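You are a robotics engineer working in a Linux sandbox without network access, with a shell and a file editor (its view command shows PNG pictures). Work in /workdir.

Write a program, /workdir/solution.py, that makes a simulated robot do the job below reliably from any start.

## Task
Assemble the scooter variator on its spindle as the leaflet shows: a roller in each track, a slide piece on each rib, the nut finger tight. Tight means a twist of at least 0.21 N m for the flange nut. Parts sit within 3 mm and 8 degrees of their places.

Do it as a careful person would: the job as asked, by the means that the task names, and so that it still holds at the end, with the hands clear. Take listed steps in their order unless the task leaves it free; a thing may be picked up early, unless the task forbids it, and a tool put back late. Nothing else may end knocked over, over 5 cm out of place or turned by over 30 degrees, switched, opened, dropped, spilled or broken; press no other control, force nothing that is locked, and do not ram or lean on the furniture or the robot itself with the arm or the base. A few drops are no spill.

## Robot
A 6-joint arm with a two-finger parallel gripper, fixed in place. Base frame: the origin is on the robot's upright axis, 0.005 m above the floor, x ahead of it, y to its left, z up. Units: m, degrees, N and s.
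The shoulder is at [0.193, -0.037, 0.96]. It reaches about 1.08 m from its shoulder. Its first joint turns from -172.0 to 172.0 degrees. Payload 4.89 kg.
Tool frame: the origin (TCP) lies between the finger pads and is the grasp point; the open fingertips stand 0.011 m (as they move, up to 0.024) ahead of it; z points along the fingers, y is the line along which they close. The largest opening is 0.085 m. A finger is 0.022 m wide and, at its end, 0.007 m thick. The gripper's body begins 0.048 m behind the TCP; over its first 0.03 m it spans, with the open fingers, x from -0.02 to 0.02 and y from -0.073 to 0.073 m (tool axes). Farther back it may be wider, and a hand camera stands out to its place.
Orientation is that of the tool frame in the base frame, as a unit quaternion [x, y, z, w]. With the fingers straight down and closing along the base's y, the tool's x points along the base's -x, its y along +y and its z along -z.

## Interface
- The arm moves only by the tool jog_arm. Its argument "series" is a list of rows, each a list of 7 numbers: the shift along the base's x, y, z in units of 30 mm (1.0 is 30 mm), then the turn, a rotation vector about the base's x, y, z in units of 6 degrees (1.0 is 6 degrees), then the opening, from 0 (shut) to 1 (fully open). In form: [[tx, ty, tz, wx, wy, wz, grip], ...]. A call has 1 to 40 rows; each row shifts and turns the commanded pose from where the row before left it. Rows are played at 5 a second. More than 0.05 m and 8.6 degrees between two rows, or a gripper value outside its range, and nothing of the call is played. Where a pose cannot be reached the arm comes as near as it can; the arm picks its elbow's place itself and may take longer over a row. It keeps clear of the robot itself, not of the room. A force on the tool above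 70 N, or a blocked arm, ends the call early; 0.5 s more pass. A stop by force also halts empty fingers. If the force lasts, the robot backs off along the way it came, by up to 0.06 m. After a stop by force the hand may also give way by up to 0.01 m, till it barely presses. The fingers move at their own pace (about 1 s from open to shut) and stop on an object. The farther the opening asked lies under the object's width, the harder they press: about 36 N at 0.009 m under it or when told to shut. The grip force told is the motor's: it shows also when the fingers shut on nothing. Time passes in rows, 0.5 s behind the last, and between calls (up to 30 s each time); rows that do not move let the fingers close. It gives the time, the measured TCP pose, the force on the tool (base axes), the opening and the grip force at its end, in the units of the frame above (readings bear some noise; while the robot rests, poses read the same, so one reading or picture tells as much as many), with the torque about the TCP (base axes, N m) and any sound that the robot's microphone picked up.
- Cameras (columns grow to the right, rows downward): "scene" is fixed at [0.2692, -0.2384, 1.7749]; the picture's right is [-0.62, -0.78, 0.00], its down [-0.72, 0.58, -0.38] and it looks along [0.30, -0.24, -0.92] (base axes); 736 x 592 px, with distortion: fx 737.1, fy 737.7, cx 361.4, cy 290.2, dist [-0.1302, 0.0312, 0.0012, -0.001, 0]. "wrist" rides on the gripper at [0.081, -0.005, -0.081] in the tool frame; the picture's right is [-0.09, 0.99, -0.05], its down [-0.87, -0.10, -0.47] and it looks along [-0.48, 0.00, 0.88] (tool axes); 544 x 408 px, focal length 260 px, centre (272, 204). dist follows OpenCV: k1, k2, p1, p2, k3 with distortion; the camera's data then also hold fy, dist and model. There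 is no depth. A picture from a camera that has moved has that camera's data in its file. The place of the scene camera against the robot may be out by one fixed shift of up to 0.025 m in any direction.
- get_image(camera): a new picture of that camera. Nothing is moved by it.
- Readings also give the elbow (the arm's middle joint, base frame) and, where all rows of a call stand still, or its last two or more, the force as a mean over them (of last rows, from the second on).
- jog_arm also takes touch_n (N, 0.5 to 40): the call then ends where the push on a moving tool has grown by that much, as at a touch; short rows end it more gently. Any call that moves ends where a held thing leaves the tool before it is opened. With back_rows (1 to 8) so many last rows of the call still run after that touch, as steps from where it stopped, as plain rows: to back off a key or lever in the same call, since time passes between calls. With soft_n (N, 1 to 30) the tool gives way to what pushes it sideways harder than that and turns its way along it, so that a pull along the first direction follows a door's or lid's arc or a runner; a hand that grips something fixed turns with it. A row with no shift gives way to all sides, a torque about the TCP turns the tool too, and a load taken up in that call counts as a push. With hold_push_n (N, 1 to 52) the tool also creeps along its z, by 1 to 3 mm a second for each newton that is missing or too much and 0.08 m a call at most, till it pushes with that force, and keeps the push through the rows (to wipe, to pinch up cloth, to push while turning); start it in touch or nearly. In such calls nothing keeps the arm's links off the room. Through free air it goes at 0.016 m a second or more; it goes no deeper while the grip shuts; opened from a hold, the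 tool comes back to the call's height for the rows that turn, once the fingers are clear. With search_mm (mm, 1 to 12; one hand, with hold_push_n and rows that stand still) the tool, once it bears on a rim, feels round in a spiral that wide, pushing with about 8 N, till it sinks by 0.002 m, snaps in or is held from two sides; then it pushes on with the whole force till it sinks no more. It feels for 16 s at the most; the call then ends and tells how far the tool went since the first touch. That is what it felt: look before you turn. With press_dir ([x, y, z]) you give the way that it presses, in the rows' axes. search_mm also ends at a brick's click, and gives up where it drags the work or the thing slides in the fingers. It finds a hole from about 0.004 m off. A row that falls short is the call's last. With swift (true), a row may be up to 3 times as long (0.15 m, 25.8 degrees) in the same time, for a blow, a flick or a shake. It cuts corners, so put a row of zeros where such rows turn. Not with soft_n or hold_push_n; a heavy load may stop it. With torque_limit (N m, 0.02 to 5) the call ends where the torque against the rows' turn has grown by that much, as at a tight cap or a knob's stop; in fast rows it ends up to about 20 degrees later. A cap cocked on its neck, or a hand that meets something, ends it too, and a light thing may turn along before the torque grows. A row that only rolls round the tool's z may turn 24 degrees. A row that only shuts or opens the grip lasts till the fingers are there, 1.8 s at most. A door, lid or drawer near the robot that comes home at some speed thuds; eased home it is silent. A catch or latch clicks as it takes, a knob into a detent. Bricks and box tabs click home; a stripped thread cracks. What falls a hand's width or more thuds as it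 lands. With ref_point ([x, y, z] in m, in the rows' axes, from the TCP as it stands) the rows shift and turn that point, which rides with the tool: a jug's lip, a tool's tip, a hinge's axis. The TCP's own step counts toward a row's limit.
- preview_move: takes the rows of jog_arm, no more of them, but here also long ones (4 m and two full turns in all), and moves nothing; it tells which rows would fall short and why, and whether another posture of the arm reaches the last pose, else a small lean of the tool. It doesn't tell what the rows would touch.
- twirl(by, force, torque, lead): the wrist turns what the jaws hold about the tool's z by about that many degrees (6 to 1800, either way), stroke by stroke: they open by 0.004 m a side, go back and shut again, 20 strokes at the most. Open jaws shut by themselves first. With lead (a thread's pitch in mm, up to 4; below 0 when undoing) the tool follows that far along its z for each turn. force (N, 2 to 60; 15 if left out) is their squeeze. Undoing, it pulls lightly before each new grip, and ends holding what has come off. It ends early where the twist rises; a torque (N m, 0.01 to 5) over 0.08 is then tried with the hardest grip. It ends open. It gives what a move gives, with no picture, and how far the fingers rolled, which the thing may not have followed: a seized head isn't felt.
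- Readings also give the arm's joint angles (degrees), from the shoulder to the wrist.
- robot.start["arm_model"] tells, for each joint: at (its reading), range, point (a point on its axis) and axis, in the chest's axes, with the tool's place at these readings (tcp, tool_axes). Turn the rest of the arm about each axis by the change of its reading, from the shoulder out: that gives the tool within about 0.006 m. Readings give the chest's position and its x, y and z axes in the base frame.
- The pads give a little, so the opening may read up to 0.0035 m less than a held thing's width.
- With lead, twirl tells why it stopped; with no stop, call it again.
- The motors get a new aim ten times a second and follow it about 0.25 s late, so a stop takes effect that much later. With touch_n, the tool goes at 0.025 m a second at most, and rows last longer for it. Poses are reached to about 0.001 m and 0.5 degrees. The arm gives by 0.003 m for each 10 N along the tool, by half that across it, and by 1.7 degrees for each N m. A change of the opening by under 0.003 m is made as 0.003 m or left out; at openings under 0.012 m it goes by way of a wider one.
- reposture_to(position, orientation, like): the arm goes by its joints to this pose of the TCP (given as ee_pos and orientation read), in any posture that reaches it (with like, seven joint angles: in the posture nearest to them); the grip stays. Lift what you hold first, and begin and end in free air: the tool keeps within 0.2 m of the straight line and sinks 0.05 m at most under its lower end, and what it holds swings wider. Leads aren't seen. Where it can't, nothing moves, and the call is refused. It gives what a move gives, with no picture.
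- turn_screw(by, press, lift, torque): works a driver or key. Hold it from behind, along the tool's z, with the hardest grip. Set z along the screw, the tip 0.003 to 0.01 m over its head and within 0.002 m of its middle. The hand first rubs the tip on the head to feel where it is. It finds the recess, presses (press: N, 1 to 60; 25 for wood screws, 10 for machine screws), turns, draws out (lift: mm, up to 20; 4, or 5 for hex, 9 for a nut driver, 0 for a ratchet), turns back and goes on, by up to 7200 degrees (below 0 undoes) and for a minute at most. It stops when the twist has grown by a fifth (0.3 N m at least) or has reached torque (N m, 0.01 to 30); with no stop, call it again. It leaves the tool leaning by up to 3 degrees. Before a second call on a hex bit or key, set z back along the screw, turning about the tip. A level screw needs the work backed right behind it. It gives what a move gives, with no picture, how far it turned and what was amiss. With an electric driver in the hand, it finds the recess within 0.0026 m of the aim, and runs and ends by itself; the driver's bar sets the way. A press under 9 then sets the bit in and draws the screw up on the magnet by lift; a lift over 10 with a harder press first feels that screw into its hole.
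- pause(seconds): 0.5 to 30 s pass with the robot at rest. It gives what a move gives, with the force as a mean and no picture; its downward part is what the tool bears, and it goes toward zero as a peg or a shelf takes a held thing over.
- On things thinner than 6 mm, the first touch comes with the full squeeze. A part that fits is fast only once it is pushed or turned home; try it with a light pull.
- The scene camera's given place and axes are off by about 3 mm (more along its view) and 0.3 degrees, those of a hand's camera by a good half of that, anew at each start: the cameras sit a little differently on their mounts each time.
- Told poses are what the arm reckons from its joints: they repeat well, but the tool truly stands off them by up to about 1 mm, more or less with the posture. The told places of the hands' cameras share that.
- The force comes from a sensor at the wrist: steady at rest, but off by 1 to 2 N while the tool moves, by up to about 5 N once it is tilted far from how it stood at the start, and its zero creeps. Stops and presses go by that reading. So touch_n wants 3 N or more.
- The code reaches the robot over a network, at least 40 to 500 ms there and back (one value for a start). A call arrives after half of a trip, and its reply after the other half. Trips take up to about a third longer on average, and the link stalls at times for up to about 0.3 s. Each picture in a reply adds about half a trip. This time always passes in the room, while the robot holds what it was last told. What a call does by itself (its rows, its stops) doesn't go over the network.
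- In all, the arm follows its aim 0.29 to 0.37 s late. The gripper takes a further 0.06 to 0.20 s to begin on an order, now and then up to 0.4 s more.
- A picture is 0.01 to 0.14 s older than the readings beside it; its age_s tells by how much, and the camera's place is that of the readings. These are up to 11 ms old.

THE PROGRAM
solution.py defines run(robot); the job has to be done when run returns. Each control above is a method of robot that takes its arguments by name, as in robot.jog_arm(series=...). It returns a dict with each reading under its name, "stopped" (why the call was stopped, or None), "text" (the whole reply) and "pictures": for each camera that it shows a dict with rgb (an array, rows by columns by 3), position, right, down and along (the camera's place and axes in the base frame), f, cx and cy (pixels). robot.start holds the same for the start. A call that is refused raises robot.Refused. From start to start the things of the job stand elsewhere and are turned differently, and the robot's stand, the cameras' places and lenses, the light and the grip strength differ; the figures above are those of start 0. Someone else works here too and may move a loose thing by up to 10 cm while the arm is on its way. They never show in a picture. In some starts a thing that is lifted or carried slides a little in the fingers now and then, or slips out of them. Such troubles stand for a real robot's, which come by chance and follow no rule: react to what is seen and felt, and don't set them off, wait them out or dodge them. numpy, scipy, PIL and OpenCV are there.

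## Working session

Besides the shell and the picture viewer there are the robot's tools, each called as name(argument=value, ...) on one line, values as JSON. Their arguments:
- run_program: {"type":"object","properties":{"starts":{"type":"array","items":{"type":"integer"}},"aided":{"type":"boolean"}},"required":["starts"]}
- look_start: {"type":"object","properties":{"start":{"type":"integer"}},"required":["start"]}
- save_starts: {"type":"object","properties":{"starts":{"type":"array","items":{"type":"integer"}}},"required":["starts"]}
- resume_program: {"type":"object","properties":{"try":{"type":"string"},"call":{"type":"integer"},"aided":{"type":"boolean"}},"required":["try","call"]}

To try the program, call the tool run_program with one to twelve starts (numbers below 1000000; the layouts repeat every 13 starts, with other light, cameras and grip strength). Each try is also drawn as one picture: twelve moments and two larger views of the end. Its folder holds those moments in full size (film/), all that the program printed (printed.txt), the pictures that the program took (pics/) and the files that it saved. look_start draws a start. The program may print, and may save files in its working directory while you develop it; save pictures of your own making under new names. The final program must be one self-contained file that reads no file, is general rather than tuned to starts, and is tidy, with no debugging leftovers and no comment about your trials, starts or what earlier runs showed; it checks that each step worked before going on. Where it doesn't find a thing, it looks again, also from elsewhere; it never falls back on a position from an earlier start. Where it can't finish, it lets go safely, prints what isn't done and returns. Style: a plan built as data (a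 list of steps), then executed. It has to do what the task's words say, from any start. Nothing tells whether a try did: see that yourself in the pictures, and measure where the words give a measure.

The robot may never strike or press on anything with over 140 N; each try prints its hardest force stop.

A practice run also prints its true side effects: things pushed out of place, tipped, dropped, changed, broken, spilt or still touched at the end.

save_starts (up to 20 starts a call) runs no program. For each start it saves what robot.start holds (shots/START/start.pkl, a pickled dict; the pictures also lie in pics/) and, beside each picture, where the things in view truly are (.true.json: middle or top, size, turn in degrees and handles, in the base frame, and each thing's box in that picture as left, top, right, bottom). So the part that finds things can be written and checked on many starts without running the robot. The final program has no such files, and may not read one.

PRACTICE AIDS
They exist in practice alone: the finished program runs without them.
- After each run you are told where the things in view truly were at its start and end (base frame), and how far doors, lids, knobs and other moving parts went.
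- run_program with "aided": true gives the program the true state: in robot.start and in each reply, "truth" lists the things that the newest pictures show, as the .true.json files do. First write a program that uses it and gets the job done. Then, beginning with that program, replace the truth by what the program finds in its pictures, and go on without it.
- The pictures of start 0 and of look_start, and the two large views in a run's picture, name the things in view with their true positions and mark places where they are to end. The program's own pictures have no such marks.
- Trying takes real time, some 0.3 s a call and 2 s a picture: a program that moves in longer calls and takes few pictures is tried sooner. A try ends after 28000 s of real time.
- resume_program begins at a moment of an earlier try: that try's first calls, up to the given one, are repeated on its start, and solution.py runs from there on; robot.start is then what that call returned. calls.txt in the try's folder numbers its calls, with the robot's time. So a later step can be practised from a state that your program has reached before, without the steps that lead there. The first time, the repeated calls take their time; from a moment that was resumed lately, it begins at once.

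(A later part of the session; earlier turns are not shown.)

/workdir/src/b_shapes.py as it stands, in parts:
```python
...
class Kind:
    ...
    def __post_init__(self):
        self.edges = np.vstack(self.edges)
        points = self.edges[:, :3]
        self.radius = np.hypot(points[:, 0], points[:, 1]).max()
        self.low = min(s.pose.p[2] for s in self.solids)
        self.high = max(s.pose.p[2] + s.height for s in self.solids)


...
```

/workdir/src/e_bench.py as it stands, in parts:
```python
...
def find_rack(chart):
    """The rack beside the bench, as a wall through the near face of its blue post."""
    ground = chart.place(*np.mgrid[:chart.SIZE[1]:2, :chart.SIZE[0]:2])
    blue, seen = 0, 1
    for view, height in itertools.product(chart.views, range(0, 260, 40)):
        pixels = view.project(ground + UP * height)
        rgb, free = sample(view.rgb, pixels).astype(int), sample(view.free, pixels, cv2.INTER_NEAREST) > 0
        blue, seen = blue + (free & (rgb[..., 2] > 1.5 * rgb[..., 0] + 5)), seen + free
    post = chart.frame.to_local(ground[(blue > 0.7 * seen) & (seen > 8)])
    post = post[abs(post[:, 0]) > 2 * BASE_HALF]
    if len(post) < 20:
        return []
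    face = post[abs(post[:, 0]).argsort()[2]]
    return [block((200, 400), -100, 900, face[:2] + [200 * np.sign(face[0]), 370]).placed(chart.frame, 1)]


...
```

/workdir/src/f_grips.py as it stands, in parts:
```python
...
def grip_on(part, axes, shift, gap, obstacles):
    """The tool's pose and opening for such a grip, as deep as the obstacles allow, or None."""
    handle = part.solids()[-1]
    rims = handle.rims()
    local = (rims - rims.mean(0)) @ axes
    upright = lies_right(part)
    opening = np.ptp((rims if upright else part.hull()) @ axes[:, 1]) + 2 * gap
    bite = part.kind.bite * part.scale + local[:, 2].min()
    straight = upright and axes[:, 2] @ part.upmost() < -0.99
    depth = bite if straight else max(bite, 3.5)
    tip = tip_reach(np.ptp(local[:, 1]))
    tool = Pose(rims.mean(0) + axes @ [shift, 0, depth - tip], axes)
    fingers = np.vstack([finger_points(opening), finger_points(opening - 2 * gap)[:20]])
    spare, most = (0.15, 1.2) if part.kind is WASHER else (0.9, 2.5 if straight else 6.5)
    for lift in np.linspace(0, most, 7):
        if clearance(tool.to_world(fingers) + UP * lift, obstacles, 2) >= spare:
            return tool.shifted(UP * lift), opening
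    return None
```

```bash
        points = np.vstack([finger_points(widest), finger_points(min(arm.opening, widest, opening or widest)),
                            BODY_POINTS] + ([self.held.hull()] if self.held else []))
        solids = self.bench.solids() + self.bench.walls + [self.bench.top]

        def raised(pose, height):
            lowest = pose.to_world(points)[:, 2].min() - frame.p[2]
            return self.links.nearest(pose.shifted(UP * max(0, height - lowest)))

        def tightest(way):
            return min(clearance(pose.to_world(points), solids, 10)
                       for a, b in zip(way, way[1:]) for pose in arm.way(a, b, 10))

        def ways():
            for height in (30, 55, 85, 115, 140):
                yield [raised(start, height), raised(goal, height)]
            middle = frame.to_world([60, -110, 0])
            for height in (55, 115, 160):
                yield [raised(pose, height) for pose in (start, Pose(middle, start.axes), Pose(middle, goal.axes), goal)]

        rated = []
        for way in ways():
            rated.append((tightest(way), way))
            if rated[-1][0] >= 9:
                break
        way = max(rated, key=lambda pair: round(pair[0]))[1]
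        stopped = arm.move(*way, goal, opening=opening)
        if stopped:
            print("travel stopped", stopped, arm.reading["text"][-300:])  #DBG
            if self.held is not None:
                self.check_load()
            arm.move(self.links.nearest(arm.pose.shifted(UP * 30)))
            if arm.move(raised(goal, 140), goal):
                raise Failed("the arm was stopped on its way: " + stopped)

    def viewpoint(self, part, yaw, slant):
        """A free pose from which the camera sees the part toward yaw, slant off the vertical."""
        centre, axes = part.centre(), downward(yaw)
        axes = self.links.nearest(Pose(centre + UP * 60, axes)).axes
        lowest = max(part.hull()[:, 2].max() - centre[2] + 118, 3.6 * part.kind.radius)
        for height, back in itertools.product(lowest + np.arange(0, 100, 15), (0, 25, 50)):
            eye = centre + UP * height + axes[:, 0] * (height * np.tan(np.radians(slant)) + back)
            tool = self.links.nearest(Pose(eye - axes @ self.arm.mount.p, axes))
            if self.room(tool, FULL_OPENING) >= 10:
                return tool
        return None

    def look_at(self, part, yaw, slants=(0, 36)):
        views = []
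        for slant in slants:
            tool = self.viewpoint(part, yaw, slant)
            if tool is not None:
                self.travel(tool, FULL_OPENING)
                views.append(self.arm.look())
        return views

    def look_closely(self, part, yaw, slants=(0, 36)):
        """Views of a part that lie far enough apart to tell its height."""
        views = self.look_at(part, yaw, slants)
        outward = bearing(part.centre() - self.links.shoulder)
        for other in (outward, outward + 50, outward - 50):
            if any(apart(a.camera.p, b.camera.p) > 55 for a, b in itertools.combinations(views, 2)):
                break
            views += self.look_at(part, other, (36,))
        return views

    def inspect(self, part):
        """Measures a loose part from close by; False if it is not where it was seen."""
        grip = self.choose_grip(part)
        yaw = lean_and_yaw(grip.tool.axes)[1] if grip else bearing(part.centre() - self.links.shoulder)
        views, screens = self.look_closely(part, yaw), self.bench.solids(part)
        found = best_fit([part], views, 5, screens, **LOOSE)
        if found.quality < 0.75:
            found = max(found, self.bench.recognise(part.kind, part.centre(), views, 12, part),
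                        key=lambda guess: guess.quality)
        print("inspect", part.kind.name, [v.index for v in views], "q %.2f" % found.quality, "moved", found.centre() - part.centre(), "foot %.1f" % (found.foot() - self.bench.frame.p[2]), "lean %.1f" % angle_between(found.upmost(), UP), "tilt %.0f" % found.pose.tilt)  #DBG
        _mark("inspect", found, views)  #DBG
        if found.quality < GLIMPSED:
            return False
        if part.kind is SLIDER:
            found = self.find_slot(found, views, screens)
        if angle_between(found.upmost(), UP) < (1.5 if part.kind.radius > 20 else 4):
            found = fit(found.levelled(), views, screens, shift=(1, 1, 1), spans=(1.5, 1, 1))
        part.pose, part.quality = found.pose, found.quality
        return True

    def find_slot(self, slider, views, screens):
        """Turns a slide piece's pose to where its slot is seen, looking from more sides if need be."""
        flat = [axis * sign for axis in slider.pose.axes.T[[0, 2]] for sign in (1, -1) if abs(axis[2]) < 0.7]
        sides = sorted((bearing(-face) + aside for face in flat for aside in (0,)),
                       key=lambda yaw: -abs(wrap(yaw - lean_and_yaw(self.arm.axes)[1])))
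        while True:
            turned = [slider.at(slider.pose @ Pose([0, 0, 0], turn(axis * 180))) for axis in (0 * EX, EX, EY, UP)]
            evidence = np.array([slot_evidence(guess, views, screens) for guess in turned])
            print("  slot", evidence, [v.index for v in views])  #DBG
            second, best = np.sort(evidence)[-2:]
            if best - max(second, 0) > 0.1 or not sides:
                return fit(turned[evidence.argmax()], views, screens, **LOOSE)
            views += self.look_at(slider, sides.pop(0), (42,))
            slider = fit(slider, views, screens, **LOOSE)

    def choose_grip(self, part, seats=None):
        """The best grip that the arm reaches with the hand clear; final only if a seat can be reached with it."""
        obstacles = self.bench.solids(part) + self.bench.walls + [self.bench.top]

        def cost(option):
            return option[0] + 0.03 * abs(self.links.roll(Pose(part.centre(), option[1])))

        second_best = None
        for _, axes, shift, up, final in sorted(grip_options(part), key=cost):
            if second_best and not final:
                break
            if not self.links.reaches(Pose(part.centre() - axes[:, 2] * 22 + UP * HOVER, axes)):
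                continue
            for gap in (4.0, 2.5, 1.3):
                found = grip_on(part, axes, shift, gap, obstacles)
                if found and self.allows(found[0], obstacles):
                    if not final or seats is None or self.aims(part.at(found[0].inverse() @ part.pose), seats):
                        return Grip(*found, up, final)
                    second_best = second_best or Grip(*found, up, False)
                    break
        return second_best

    def allows(self, tool, obstacles):
        return (self.links.reaches(tool) and self.links.reaches(tool.shifted(UP * HOVER))
                and clearance(tool.to_world(BODY_POINTS), obstacles, 7) > 6
                and not any(np.linalg.norm(tool.p - other.p) < 3
                            and np.linalg.norm(rotvec_of(tool.axes @ other.axes.T)) < 20 for other in self.blocked))

    def aims(self, held, seats):
        """The seats that the arm can bring a held part to, the most comfortable first."""
        tools = [(seat @ held.pose.inverse(), seat) for seat in seats]
        return [seat for tool, seat in sorted(tools, key=lambda pair: abs(self.links.roll(pair[0])))
                if self.links.reaches(tool.shifted(UP * HOVER))]

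    def pick(self, part, grip):
        """Takes the part with that grip, and sees how it sits in the fingers."""
        arm = self.arm
        lowest = grip.tool.to_world(finger_points(grip.opening))[:, 2].min()
        above = grip.tool.shifted(UP * (part.solids()[-1].rims()[:, 2].max() - lowest + 4))
        print("pick", part.kind.name, "final", grip.final, "lean", lean_and_yaw(grip.tool.axes)[0].round(), "roll %.0f" % self.links.roll(grip.tool), "open %.1f" % grip.opening, "tips %.1f" % (lowest - self.bench.frame.p[2]))  #DBG
        self.travel(grip.tool.shifted(UP * HOVER), grip.opening)
        arm.grip(grip.opening)
        arm.move(above, pace=12)
        arm.settle(above, 0.4)
        left = arm.feel(grip.tool, pace=2.5)
        if left > (1.5 if part.kind is WASHER else 3):
            self.blocked.append(grip.tool)
            arm.move(grip.tool.shifted(UP * HOVER))
            raise Retry("the fingers met something on the way down")
        if arm.reading["stopped"]:
            arm.move(arm.pose.shifted(UP * 0.3))
        width = arm.squeeze()
        if width < 4:
            self.release(grip.opening)
            raise Retry("the fingers closed on nothing")
        self.bench.loose.remove(part)
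        view = arm.look()
        guess = part.at(part.pose.shifted(-view.tool.axes[:, 1] * view.tool.to_local(part.centre())[1]))
        frame = downward(lean_and_yaw(view.tool.axes)[1])
        seen = fit(guess, [view], self.bench.solids(), frame=frame, twist=(0.01, 0.01, 3), **IN_HAND)
        self.held = part.at(view.tool.inverse() @ seen.pose)
        print("  left %.1f width %.1f" % (left, width), "force", arm.reading["grasp_force"], "view", view.index, "q %.2f" % seen.quality, "before", view.tool.to_local(part.centre()), "after", self.held.centre(), "dyaw %.1f" % wrap(seen.pose.yaw - part.pose.yaw))  #DBG
        _mark("pick", seen, [view])  #DBG
        self.first_sight = view
        arm.move(grip.tool.shifted(UP * HOVER), pace=15)
        self.check_load()

    def check_load(self):
        if self.arm.opening < self.arm.asked_opening + 2.5:
            print("lost", self.arm.reading["text"][-400:])  #DBG
            self.held = None
            raise Retry("the part slipped out of the fingers")

    def slid(self):
        """Whether the held part has moved in the fingers since it was picked."""
        self.check_load()
        fits = []
        for view in (self.first_sight, self.arm.look()):
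            seen = fit(self.held.at(view.tool @ self.held.pose), [view], frame=view.tool.axes,
                       shift=(3, 0.3, 1), twist=(0.01, 5, 2))
            fits.append(seen.at(view.tool.inverse() @ seen.pose))
            fits[-1].quality = seen.quality
            _mark("slid", seen, [view])  #DBG
        before, now = fits
        print("  in hand", view.index, now.centre() - before.centre(), rotvec_of(now.pose.axes @ before.pose.axes.T), "q %.2f %.2f" % (before.quality, now.quality), "open %.1f" % self.arm.opening)  #DBG
        return False

    def release(self, opening=None, rise=HOVER):
        arm = self.arm
        arm.grip(opening or arm.opening + 7)
        self.held = None
        arm.move(arm.pose.shifted(UP * 15), self.links.nearest(arm.pose.shifted(UP * rise)), pace=12)

    def set_down(self, up=None):
        """Puts the held part on a free spot, with up (in the tool frame) upward."""
        arm, bench, held = self.arm, self.bench, self.held
        now = held.at(arm.pose @ held.pose)
        level = now.levelled() if up is None else now.turned(swing(arm.axes @ up, UP)).levelled()
        obstacles, fingers = bench.solids() + bench.walls, finger_points(arm.opening + 8)
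        for spot in bench.free_spots(now):
            if self.links.slack(Pose(spot + UP * 90, downward(0))) < 35:
                continue
            for spin in sorted(range(-180, 180, 30), key=abs):
                part = level.turned(turn(UP * spin)).resting(spot)
                tool = part.pose @ held.pose.inverse()
                tool = tool.shifted(UP * max(-0.7, spot[2] + 0.6 - tool.to_world(fingers)[:, 2].min()))
                if (abs(self.links.roll(tool)) < 120 + 45 * (lean_and_yaw(tool.axes)[0] ** 2).sum() ** 0.5 / 45
                        and self.allows(tool, obstacles + [bench.top])
                        and clearance(tool.to_world(fingers), obstacles, 6) > 5):
                    self.travel(tool.shifted(UP * HOVER))
                    self.check_load()
                    arm.move(tool.shifted(UP * 10), pace=12)
                    left = arm.feel(tool, pace=2)
                    print("  set down", bench.frame.to_local(spot), "left %.1f" % left, "lean", lean_and_yaw(tool.axes)[0].round(), "drop %.1f" % (held.at(arm.pose @ held.pose).foot() - spot[2]))  #DBG
                    self.release()
                    part.quality = 1.0
                    bench.loose.append(part)
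                    return part
        raise Failed("there is no free spot for the " + held.kind.name)

E
cat > src/h_job.py <<'E'

# ------------------------------------------------------------------ the job

BENCH_HEIGHT = 745.0          # usual height of a workbench; only where the search begins
SURVEY = ((260, -150), (260, 0), (75, 0), (75, -150), (-110, -150), (-110, 0))
NUT_TORQUE, NUT_PITCH = 0.32, 1.25


class Job:
    def __init__(self, robot, parts_list):
        self.robot, self.parts_list = robot, parts_list
        self.arm = Arm(robot)
        self.bench = self.hand = None

    # -- finding the work

    def find_work(self):
        """Finds the spindle, calibrates the hand camera on it and takes stock of the parts."""
        arm = self.arm
        scene = View(self.robot.start["pictures"]["scene"])
        rough = find_base(scene, BENCH_HEIGHT)
        u, v, height = rough.pose.to_local(arm.pose.p)
        arm.move(arm.links.nearest(Pose(rough.pose.to_world([max(u, 75), v, max(height, 260)]), arm.axes)))
        views = self.overview(rough.pose)
        sight = rough.pose.p - scene.camera.p
        base = best_fit([rough.at(rough.pose.shifted(sight / sight[2] * dz)) for dz in range(-40, 41, 4)],
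                        views, 45, step=1.5, shift=(5, 5, 5), growth=0.03)
        over = Pose(base.pose.to_world(UP * 145), arm.axes)
        facing = arm.links.facing(over)
        for roll in (-135, -45, 45, 135):
            arm.move(arm.links.nearest(Pose(over.p, downward(facing + roll))))
            views.append(arm.look())
        base = fit(base, views, shift=(5, 5, 5), growth=0.03, spans=(6, 5, 4, 3, 3, 2, 2, 1.5, 1.5, 1), mount=arm.mount)
        top = Pose(base.pose.to_world(UP * (SPINDLE_TOP * base.scale + tip_reach(0))), downward(facing))
        arm.move(top.shifted(UP * 25), opening=0)
        arm.move(top.shifted(UP * 8), rest=1)
        error = arm.feel(top.shifted(-UP * 8), force=3, pace=1) - 8
        arm.move(top.shifted(UP * 30))
        arm.mount.p = arm.mount.p - UP * error
        base.pose = base.pose.shifted(UP * error)
        self.bench = Bench(base, views)
        self.spindle = fit(base, views[-4:], twist=(0.3, 0.3, 1), spans=(1.5, 1, 1)).pose
        print("base", base.pose.p, "scale %.4f q %.2f dz %.2f" % (base.scale, base.quality, error), "spindle top", self.spindle.to_world(UP * 96) - base.pose.to_world(UP * 96), "tilt %.2f" % self.spindle.tilt)  #DBG
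        self.hand = Handler(arm, self.bench)
        self.bench.take_stock(views, self.missing())
        _after_survey(self)  #DBG

    def overview(self, frame):
        views = []
        for u, v in SURVEY:
            self.arm.move(self.arm.links.nearest(Pose(frame.to_world([u, v, 215]), downward(frame.yaw + 90))),
                          opening=FULL_OPENING)
            views.append(self.arm.look())
        return views

    def missing(self):
        return {kind: count - len(self.bench.mounted(kind)) for kind, count in self.parts_list.items()}

    def look_again(self):
        arm, frame = self.arm, self.bench.frame
        self.hand.travel(arm.links.nearest(Pose(frame.to_world([*SURVEY[0], 215]), downward(frame.yaw + 90))))
        self.bench.take_stock(self.overview(frame), self.missing())

    # -- fetching

    def fetch(self, kind, seats):
        """Gets a part of this kind into the hand, held so that it can go into one of the seats."""
        hand, part = self.hand, None
        for _ in range(8):
            part = part or self.choose(kind, seats)
            if part is None or not hand.inspect(part):
                part = None
                self.look_again()
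                continue
            burden = self.lying_on(part)
            if burden:
                if hand.inspect(burden):
                    self.move_aside(burden, hand.choose_grip(burden))
                else:
                    self.look_again()
                part = None
                continue
            grip = hand.choose_grip(part, seats)
            if grip and grip.final:
                return hand.pick(part, grip)
            part = self.move_aside(part, grip)
        raise Failed(f"no {kind.name} could be found and taken")

    def choose(self, kind, seats):
        """The loose part of this kind that is easiest to take."""
        def ease(part):
            grip = self.hand.choose_grip(part, seats)
            return grip is not None, grip is not None and grip.final, part.quality

        return max((part for part in self.bench.loose if part.kind is kind), key=ease, default=None)

    def lying_on(self, part):
        return next((other for other in self.bench.loose if part.kind.radius > 20 > other.kind.radius
                     and apart(other.centre(), part.centre()) < part.kind.radius * part.scale + 5), None)

    def move_aside(self, part, grip):
        if grip is None:
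            raise Failed(f"the {part.kind.name} lies where the fingers cannot take it")
        self.hand.pick(part, grip)
        return self.hand.set_down(grip.up @ grip.tool.axes)

    # -- seats

    def on_spindle(self, height, yaws=range(0, 360, 15)):
        return [Pose(self.spindle.to_world(UP * height * self.bench.scale), turn(UP * yaw)) for yaw in yaws]

    def height_of(self, kind):
        """How high the top of a fitted part is on the spindle, at nominal size."""
        part, = self.bench.mounted(kind)
        return self.spindle.to_local(part.pose.p)[2] / part.scale + kind.high

    def bush_seats(self):
        return either_way(self.on_spindle(DISC_TOP), BUSH, self.bench.scale)

    def pulley_seats(self):
        """One rib points to the front, as in the leaflet's view from above."""
        return self.on_spindle(self.height_of(BUSH) - BUSH.high, self.bench.frame.yaw + np.array([-90, 30, 150]))

    def roller_seats(self):
        pulley, = self.bench.mounted(PULLEY)
        seats = [pulley.pose @ Pose((heading(yaw) * ROLLER_AT + UP * (TRACK_FLOOR + ROLLER_RADIUS)) * pulley.scale,
                                    turn(UP * (yaw + flip)) @ LYING)
                 for yaw in range(30, 360, 60) for flip in (0, 180)]
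        return self.vacant(seats, ROLLER)

    def plate_seats(self):
        pulley, = self.bench.mounted(PULLEY)
        return self.on_spindle(self.height_of(BUSH), pulley.pose.yaw + np.array([0, 120, 240]))

    def slider_seats(self):
        (pulley,), (plate,) = self.bench.mounted(PULLEY), self.bench.mounted(PLATE)
        seats = []
        for yaw in (0, 120, 240):
            seat = pulley.pose @ Pose((heading(yaw) * SLIDER_AT + UP * (RIB_TOP - SLOT_TOP)) * pulley.scale, turn(UP * yaw))
            notch = plate.pose.p + heading(seat.yaw + wrap(plate.pose.yaw - seat.yaw, 120)) * SLIDER_AT * plate.scale
            seats.append(seat.shifted((notch - seat.p) * [0.5, 0.5, 0]))
        return self.vacant(seats, SLIDER)

    def washer_seats(self):
        return either_way(self.on_spindle(self.height_of(PLATE) - WASHER.low), WASHER, self.bench.scale)

    def nut_seats(self):
        return self.on_spindle(self.height_of(WASHER))

    def vacant(self, seats, kind):
        return [seat for seat in seats if all(apart(seat.p, part.pose.p) > 12 for part in self.bench.mounted(kind))]

    # -- fitting

    def bring_over(self, seats, height):
        """Holds the part that far over a seat; returns the seat and the tool's pose when it is home."""
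        hand, arm = self.hand, self.arm
        seat = hand.aims(hand.held, seats)[0]
        home = seat @ hand.held.pose.inverse()
        hand.travel(home.shifted(UP * (height + 12)))
        hand.slid()
        arm.move(home.shifted(UP * (height + 2.5)), pace=5)
        arm.settle(home.shifted(UP * (height + 2.5)))
        print("  over", arm.pose.p - home.p, "roll %.0f" % arm.links.roll(home), "lean", lean_and_yaw(home.axes)[0])  #DBG
        return seat, home

    def way_down_spindle(self, seats):
        return self.spindle.to_world(UP * SPINDLE_TOP * self.bench.scale)[2] - self.hand.held.at(seats[0]).foot()

    def press_home(self, home, slack=1.5):
        """Lowers the held part until it bears, feeling round wherever it catches on a rim."""
        arm = self.arm
        for _ in range(4):
            left = arm.feel(Pose([*arm.pose.p[:2], home.p[2] - 6], home.axes), force=5) - 6
            print("  press left %.2f" % left, arm.pose.p - home.p, arm.reading["ft_force"], arm.reading["wrist_torque"], (arm.reading["stopped"] or "")[:30])  #DBG
            if left < slack:
                return True
            arm.move(rest=3, hold_push_n=8, search_mm=2)
            print("  search", arm.pose.p - home.p, arm.reading["stopped"], arm.reading["text"][:300])  #DBG
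        return False

    def slide_on(self, seats):
        """Threads the held part onto the spindle."""
        seat, home = self.bring_over(seats, self.way_down_spindle(seats))
        self.press_home(home)
        return self.let_go()

    def lay_in_track(self, seats):
        seat, home = self.bring_over(seats, 20)
        pulley, = self.bench.mounted(PULLEY)
        tips = pulley.pose.p[2] + TRACK_WALL * pulley.scale
        left = self.arm.feel(Pose([*home.p[:2], tips + tip_reach(self.arm.opening)], home.axes), pace=2.5)
        print("  roller left %.2f" % left, self.arm.pose.p - home.p, (self.arm.reading["stopped"] or "")[:30])  #DBG
        self.let_go(5)
        return Part(ROLLER, seat, self.bench.scale)

    def set_on_rib(self, seats):
        seat, home = self.bring_over(seats, (SLIDER_HALF[2] + SLOT_TOP) * self.bench.scale)
        self.press_home(home)
        return self.let_go()

    def screw_on(self, seats):
        arm = self.arm
        way = self.way_down_spindle(seats)
        seat, home = self.bring_over(seats, way)
        left = arm.feel(home, force=4, pace=1)
        print("  nut way %.2f left %.2f" % (way, left), arm.reading["ft_force"])  #DBG
        for _ in range(3):
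            stopped = arm.call("twirl", by=1800, force=15, torque=NUT_TORQUE, lead=NUT_PITCH)
            print("  twirl", arm.pose.p - home.p, stopped, arm.reading["text"])  #DBG
            arm.asked_opening = arm.opening
            arm.look()
            if stopped:
                break
        self.let_go()
        return Part(NUT, seat, self.bench.scale)

    def let_go(self, gap=7):
        part = self.hand.held.at(self.arm.pose @ self.hand.held.pose)
        clear = self.spindle.to_world(UP * (SPINDLE_TOP * self.bench.scale + 42))[2]
        self.hand.release(self.arm.opening + gap, max(25, clear - self.arm.pose.p[2]))
        return part

    def confirm(self, part):
        """Looks whether the part sits where it was left."""
        views = self.hand.look_closely(part, lean_and_yaw(self.arm.axes)[1], (30, 0))
        screens = self.bench.base.solids()
        guesses = [part.turned(turn(UP * yaw)) for yaw in (range(0, 60, 10) if part.kind is NUT else (0,))]
        seen = best_fit(guesses, views, 3, screens, **LOOSE)
        print("  confirm", [v.index for v in views], "q %.2f" % seen.quality, seen.centre() - part.centre(), rotvec_of(seen.pose.axes @ part.pose.axes.T), "on spindle", self.spindle.to_local(seen.pose.p) / self.bench.scale, "t", self.arm.reading["clock"])  #DBG
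        _mark("confirm", seen, views)  #DBG
        self.bench.fitted.append(fit(seen.levelled(), views, screens, spans=(1.5, 1, 1)))
        for other in self.bench.mounted(PULLEY) + self.bench.mounted(PLATE):
            again = fit(other, views, [solid for p in [self.bench.base] + self.bench.fitted if p is not other and p.kind is not PULLEY for solid in p.solids()], shift=(1, 1, 0.1), twist=(0.01, 0.01, 3))
            print("    ", other.kind.name, again.pose.p - other.pose.p, "%.2f" % wrap(again.pose.yaw - other.pose.yaw), "q %.2f" % again.quality)  #DBG
            other.pose = again.pose

    def fit_part(self, step):
        for _ in range(4):
            try:
                self.fetch(step.kind, step.seats(self))
                return self.confirm(step.method(self, step.seats(self)))
            except Retry as reason:
                print(f"{step.name}: {reason}; trying again")
                self.look_again()
        raise Failed("it did not go in")


def either_way(seats, kind, scale):
    """The seats, and the same with the part turned end for end."""
    return seats + [seat @ Pose(UP * (kind.low + kind.high) * scale, INVERTED) for seat in seats]


@dataclass
class Step:
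    name: str
    kind: Kind
    seats: callable
    method: callable


PLAN = [
    Step("drive bush onto the spindle", BUSH, Job.bush_seats, Job.slide_on),
    Step("sliding pulley over the bush", PULLEY, Job.pulley_seats, Job.slide_on),
    *(Step(f"roller {n} into a track", ROLLER, Job.roller_seats, Job.lay_in_track) for n in range(1, 7)),
    Step("ramp plate over the ribs", PLATE, Job.plate_seats, Job.slide_on),
    *(Step(f"slide piece {n} onto a rib", SLIDER, Job.slider_seats, Job.set_on_rib) for n in range(1, 4)),
    Step("thrust washer onto the spindle", WASHER, Job.washer_seats, Job.slide_on),
    Step("flange nut on and finger tight", NUT, Job.nut_seats, Job.screw_on),
]


def run(robot):
    job, done = Job(robot, Counter(step.kind for step in PLAN)), 0
    _JOB.append(job)  #DBG
    try:
        job.find_work()
        for step in PLAN:
            job.fit_part(step)
            done += 1
    except (Failed, robot.Refused) as reason:
        print(f"Stopped: {reason}")
        print("Not done: " + "; ".join(step.name for step in PLAN[done:]))
E
python - <<'E'
import re
def sub(f,a,b):
    s=open(f).read(); assert a in s,(f,a); open(f,'w').write(s.replace(a,b))
sub('/workdir/src/a_geom.py','import itertools\n','import itertools\nfrom collections import Counter\n')
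sub('/workdir/src/b_shapes.py','GREEN = ','ROLLER_AT, SLIDER_AT, TRACK_WALL = 22.8, 36.3, 21.6\nGREEN = ')
sub('/workdir/src/d_arm.py','''    def _rows(self, start, goal, pace):
        """Rows along''','''    def way(self, start, goal, pace):
        """Poses a row apart along''')
sub('/workdir/src/d_arm.py','''        return [self._row(b.p - a.p, rotvec_of(b.axes @ a.axes.T)) for a, b in zip(poses, poses[1:])]
''','''        return poses
''')
sub('/workdir/src/d_arm.py','''        rows = [row for a, b in zip((self.pose, *goals), goals) for row in self._rows(a, b, pace)]
''','''        ways = [self.way(a, b, pace) for a, b in zip((self.pose, *goals), goals)]
        rows = [self._row(b.p - a.p, rotvec_of(b.axes @ a.axes.T)) for way in ways for a, b in zip(way, way[1:])]
''')
sub('/workdir/src/d_arm.py','''    def look(self):''','''    def squeeze(self):
        """Shuts the fingers on what lies between them; returns its width."""
        return self.grip(0)

    def look(self):''')
sub('/workdir/src/g_hand.py','self.arm.opening < self.arm.asked_opening + 2.5','self.arm.opening < 4')
sub('/workdir/src/g_hand.py','''        part.pose, part.quality = found.pose, found.quality
''','''        part.pose, part.quality = found.pose, found.quality
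''')
# a lying roller's turn about its own axis is arbitrary: keep its y axis upmost
sub('/workdir/src/g_hand.py','''        tools = [(seat @ held.pose.inverse(), seat) for seat in seats]
        return [seat for tool, seat in sorted(tools, key=lambda pair: abs(self.links.roll(pair[0])))
                if self.links.reaches(tool.shifted(UP * HOVER))]''','''        tools = [(seat @ squared(held).pose.inverse(), seat) for seat in seats]
        return [seat for tool, seat in sorted(tools, key=lambda pair: abs(self.links.roll(pair[0])))
                if tool.axes[2, 2] < -0.9 and self.links.reaches(tool.shifted(UP * HOVER))]''')
sub('/workdir/src/g_hand.py','''        self.held = part.at(view.tool.inverse() @ seen.pose)
''','''        self.held = part.at(view.tool.inverse() @ seen.pose)
        if grip.final:
            self.held = squared(self.held)
''')
sub('/workdir/src/f_grips.py','''@dataclass
class Grip''','''def squared(held):
    """A part in the tool frame, as the pads set it straight when they close on its flat sides."""
    if held.kind is ROLLER:
        axis = EY * np.sign(held.pose.axes[1, 2])
        return held.at(Pose(held.pose.p, np.c_[np.cross(-UP, axis), -UP, axis]))
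    if held.kind is SLIDER:
        return held.turned(swing(held.pose.axes[:, 1], EY * np.sign(held.pose.axes[1, 1])))
    return held


@dataclass
class Grip''')
E
cat >> dev/tail_common.py <<'E'
_JOB = []; MARKS = []
def _mark(tag, part, views):
    MARKS.append((tag, part.kind.name, part.pose.p, part.pose.axes, part.scale, part.quality, [v.index for v in views]))
def _after_survey(job): pass
_run = run
import builtins as _b
_LOG = []
def print(*a):
    _LOG.append(' '.join(str(x) for x in a))
    if len(a) == 1 and ('Stopped' in str(a[0]) or 'again' in str(a[0])): _b.print(*a)
def run(robot):
    t = _time.time()
    try:
        _run(robot)
    except Exception:
        _LOG.append(_tb.format_exc()); raise
    finally:
        job = _JOB[0]; b = job.bench.base if job.bench else None
        _dump(truth=robot.start.get('truth'), marks=MARKS, mount=(job.arm.mount.p, job.arm.mount.axes), **(dict(base=(b.pose.p, b.pose.axes, b.scale)) if b else {}))
        _LOG.append('real %.0f s, cpu %.0f s' % (_time.time() - t, _time.process_time()))
        open('log.txt', 'w').write('\n'.join(_LOG) + '\n')
E
cat > dev/tail_touch.py <<'E'
def _after_survey(job):
    arm = job.arm
    for spot in job.bench.free_spots(job.bench.loose[-1])[:1]:
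        t = Pose(spot + UP * tip_reach(0), arm.axes)
        job.hand.travel(t.shifted(UP * 40)); arm.move(t.shifted(UP * 6), rest=1)
        print('table touch', job.bench.frame.to_local(spot), arm.feel(t.shifted(-UP * 4), force=3, pace=1) - 4); arm.move(t.shifted(UP * 40))
E
cat > build.sh <<'E'
#!/bin/bash
cd /workdir
if [ "$1" = final ]; then cat src/*.py | grep -v '#DBG' > solution.py; else cat src/*.py dev/tail_common.py "$@" > solution.py; fi
python -c "import solution" && wc -l solution.py
E
chmod +x build.sh; ./build.sh dev/tail_touch.py
cat > dev/t_grips.py <<'E'
from lib import *
W=Counter(s.kind for s in PLAN)
class R: pass
for s in map(int,sys.argv[1:]):
    d=load(SURVEYS[s]); t=time.time()
    b=Bench(d['base'],d['views']); b.take_stock(d['views'],W); t1=time.time()
    r=R(); r.start=start(s); arm=Arm(r); h=Handler(arm,b)
    out=[]
    for p in b.loose:
        g=h.choose_grip(p)
        if not g or not g.final: out.append((p.kind.name,b.frame.to_local(p.centre()).round().tolist(),round(p.pose.tilt),g and round(np.linalg.norm(lean_and_yaw(g.tool.axes)[0])),g and g.tool.to_local(p.centre()).round(1).tolist()))
    print(s,round(t1-t,1),round(time.time()-t1,1),b.frame.to_local(b.walls[-1].pose.p)+[200,-400,0],out)
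E
python dev/t_grips.py 0 1 2 3 4 5 6 7 8 9 10 11 12
```

```text
1624 solution.pyTraceback (most recent call last):
  File "/workdir/dev/t_grips.py", line 6, in <module>
    b=Bench(d['base'],d['views']); b.take_stock(d['views'],W); t1=time.time()
                                   ~~~~~~~~~~~~^^^^^^^^^^^^^^
  File "solution", line 915, in take_stock
  File "solution", line 933, in _gather
  File "solution", line 925, in taken
  File "solution", line 925, in <genexpr>
TypeError: slice indices must be integers or None or have an __index__ method
```

```bash
cd /workdir && cat > dev/ed.py <<'E'
def sub(f,a,b,n=None):
    f='/workdir/src/'+f+'.py'
    s=open(f).read(); assert a in s,(f,a)
    if n is None: assert s.count(a)==1,(f,a,s.count(a))
    open(f,'w').write(s.replace(a,b))
def between(f,a,b,new):
    f='/workdir/src/'+f+'.py'
    s=open(f).read(); i=s.index(a); j=s.index(b,i+1) if b else len(s)
    open(f,'w').write(s[:i]+new+s[j:])
E
cd dev && python - <<'E'
from ed import *
sub('b_shapes','''        self.low = min''','''        self.large = bool(self.radius > 20)       # small parts may lie on it
        self.low = min''')
sub('h_job','part.kind.radius > 20 > other.kind.radius','part.kind.large and not other.kind.large')
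E
cd .. && sed -i 's/kind\.radius > 20/kind.large/g' src/*.py && python dev/t_grips.py 0 1 2 3 4 5 6 7 8 9 10 11 12
```

```text
stock [] 14 of 14
0 9.1 2.7 [-255.    47.5 -100. ] [('roller', [91.0, -70.0, 7.0], 90, 20, [2.2, 0.0, 26.8]), ('roller', [127.0, 81.0, 8.0], 90, 10, [-0.9, 0.0, 26.0]), ('roller', [273.0, 163.0, 8.0], 92, 10, [0.6, 0.1, 23.9])]
stock [] 14 of 14
1 10.2 2.3 [-255.    47.5 -100. ] []
stock [] 14 of 14
2 10.6 2.6 [-255.   50. -100.] [('roller', [-148.0, 28.0, 10.0], 4, 43, [-4.4, 0.3, 25.4]), ('slide piece', [-42.0, -47.0, 14.0], 1, 1, [-4.0, 0.0, 25.9])]
stock [] 14 of 14
3 10.2 2.1 [ 211.74 -167.27  -38.66] []
stock [] 14 of 14
4 10.6 8.4 [ 249.19 -168.01  -38.66] [('roller', [271.0, 83.0, 8.0], 2, 44, [-2.3, -0.1, 23.0]), ('slide piece', [-3.0, 55.0, 14.0], 0, 10, [7.0, -0.0, 20.7])]
stock [] 14 of 14
5 9.0 4.0 [ 263.7  -171.75  -38.66] [('ramp plate', [-178.0, 56.0, 6.0], 0, 20, [0.9, -0.0, 22.9]), ('roller', [220.0, 108.0, 8.0], 92, 10, [0.0, 0.0, 20.7]), ('roller', [-19.0, 53.0, 13.0], 93, 7, [-7.0, -0.0, 20.6]), ('roller', [92.0, -32.0, 7.0], 88, 12, [-1.1, 0.0, 26.0])]
stock [] 14 of 14
6 8.6 2.1 [ 172.79 -176.26  -38.66] [('ramp plate', [-162.0, 36.0, 6.0], 0, 10, [0.3, -0.0, 21.9]), ('roller', [227.0, 164.0, 8.0], 88, 10, [0.0, -0.0, 20.7])]
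stock [('slidin', np.float64(0.59))] 14 of 14
7 9.8 2.6 [-260.    47.5 -100. ] [('roller', [-21.0, 106.0, 8.0], 85, 5, [-0.0, -0.0, 22.6]), ('roller', [-32.0, 48.0, 14.0], 84, 12, [2.9, 0.7, 27.1])]
stock [] 14 of 14
8 9.9 2.2 [-255.    47.5 -100. ] [('flange nut', [333.0, -119.0, 5.0], 1, 10, [0.4, -0.0, 22.7]), ('slide piece', [-53.0, -12.0, 14.0], 2, 2, [-4.0, 0.0, 25.8]), ('slide piece', [314.0, 48.0, 8.0], 4, 14, [0.0, 0.0, 20.7])]
stock [('slidin', np.float64(0.59)), ('roller', np.float64(0.58))] 14 of 14
9 10.5 2.3 [-255.   55. -100.] [('roller', [47.0, -116.0, 8.0], 93, 13, [-1.4, 0.0, 27.0]), ('roller', [-203.0, 32.0, 11.0], 88, 10, [0.0, 0.0, 20.7]), ('slide piece', [25.0, -119.0, 6.0], 90, 45, [-3.9, -0.1, 24.5])]
stock [] 14 of 14
10 9.6 3.5 [ 232.3  -185.16  -38.66] [('roller', [-27.0, -46.0, 13.0], 89, 1, [-7.0, 0.0, 22.6])]
stock [] 14 of 14
11 8.8 2.3 [ 327.56 -192.08  -38.66] [('ramp plate', [-168.0, 89.0, 7.0], 0, 10, [0.3, 0.0, 21.9]), ('roller', [48.0, 35.0, 14.0], 91, 1, [7.0, -0.0, 22.7])]
stock [] 14 of 14
12 9.6 2.9 [ 222.46 -169.98  -38.66] [('roller', [96.0, 73.0, 8.0], 90, 10, [-0.8, -0.0, 24.9]), ('roller', [-223.0, 77.0, 8.0], 90, 20, [0.4, 0.0, 21.7]), ('roller', [52.0, 0.0, 14.0], 81, 9, [-7.0, -0.0, 22.7])]
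```

```bash
cd /workdir/dev && python - <<'E'
from ed import *
sub('e_bench','(seen > 8)','(seen > 4)')
sub('f_grips','(0.9, 2.5 if straight else 6.5)','(0.9, 0.42 * part.kind.bite if straight else 6.0)')
E
cd .. && python dev/t_grips.py 3 5 12 | cut -c1-80 && ./build.sh dev/tail_touch.py
```

```text
stock [] 14 of 14
3 9.5 2.0 [-252.5   45.  -100. ] []
stock [] 14 of 14
5 8.9 4.1 [-255.   65. -100.] [('ramp plate', [-178.0, 56.0, 6.0], 0, 20, [0.9, 
stock [] 14 of 14
12 9.6 2.9 [-255.   60. -100.] [('roller', [96.0, 73.0, 8.0], 90, 10, [-0.9, -0.
1625 solution.py
```

run_program(starts=[1], aided=true)

```text
start 1: the program ran to its end; ended at 783 s after 401 calls; force stops 0; side effects: none; picture: runs/009_start1/film.png
truly, at the start (base frame, m): steel drive bush middle [0.787, -0.077, 0.764], turned 10.0 degrees; sliding pulley middle [0.686, 0.299, 0.766], turned 136.0 degrees; green roller middle [0.869, 0.126, 0.755], turned 58.0 degrees; green roller middle [0.666, 0.2, 0.755], turned 177.0 degrees; green roller middle [0.698, -0.173, 0.755], turned 112.0 degrees; green roller middle [0.568, 0.05, 0.755], turned -171.0 degrees; green roller middle [0.758, -0.112, 0.755], turned -134.0 degrees; green roller middle [0.843, 0.051, 0.755], turned 169.0 degrees; gold ramp plate middle [0.835, 0.359, 0.754], turned 45.0 degrees; white slide piece middle [0.653, -0.061, 0.765], turned -161.0 degrees; white slide piece middle [0.545, -0.018, 0.755], turned 156.0 degrees; white slide piece middle [0.599, 0.316, 0.755], turned 56.0 degrees; black thrust washer middle [0.695, -0.035, 0.762], turned -109.0 degrees; flange nut middle [0.643, 0.421, 0.753], turned 150.0 degrees
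truly, at the end (base frame, m): sliding pulley middle [0.746, 0.184, 0.803], turned 140.0 degrees; gold ramp plate middle [0.746, 0.184, 0.823], turned 20.0 degrees; white slide piece middle [0.711, 0.19, 0.821], turned 170.0 degrees; white slide piece middle [0.758, 0.15, 0.821], turned -70.0 degrees; white slide piece middle [0.769, 0.211, 0.821], turned 50.0 degrees; black thrust washer middle [0.745, 0.184, 0.831], turned -94.0 degrees; flange nut middle [0.745, 0.184, 0.839], turned -124.0 degrees; scooter variator leaflet middle [0.992, 0.084, 0.878], turned -99.0 degrees
```

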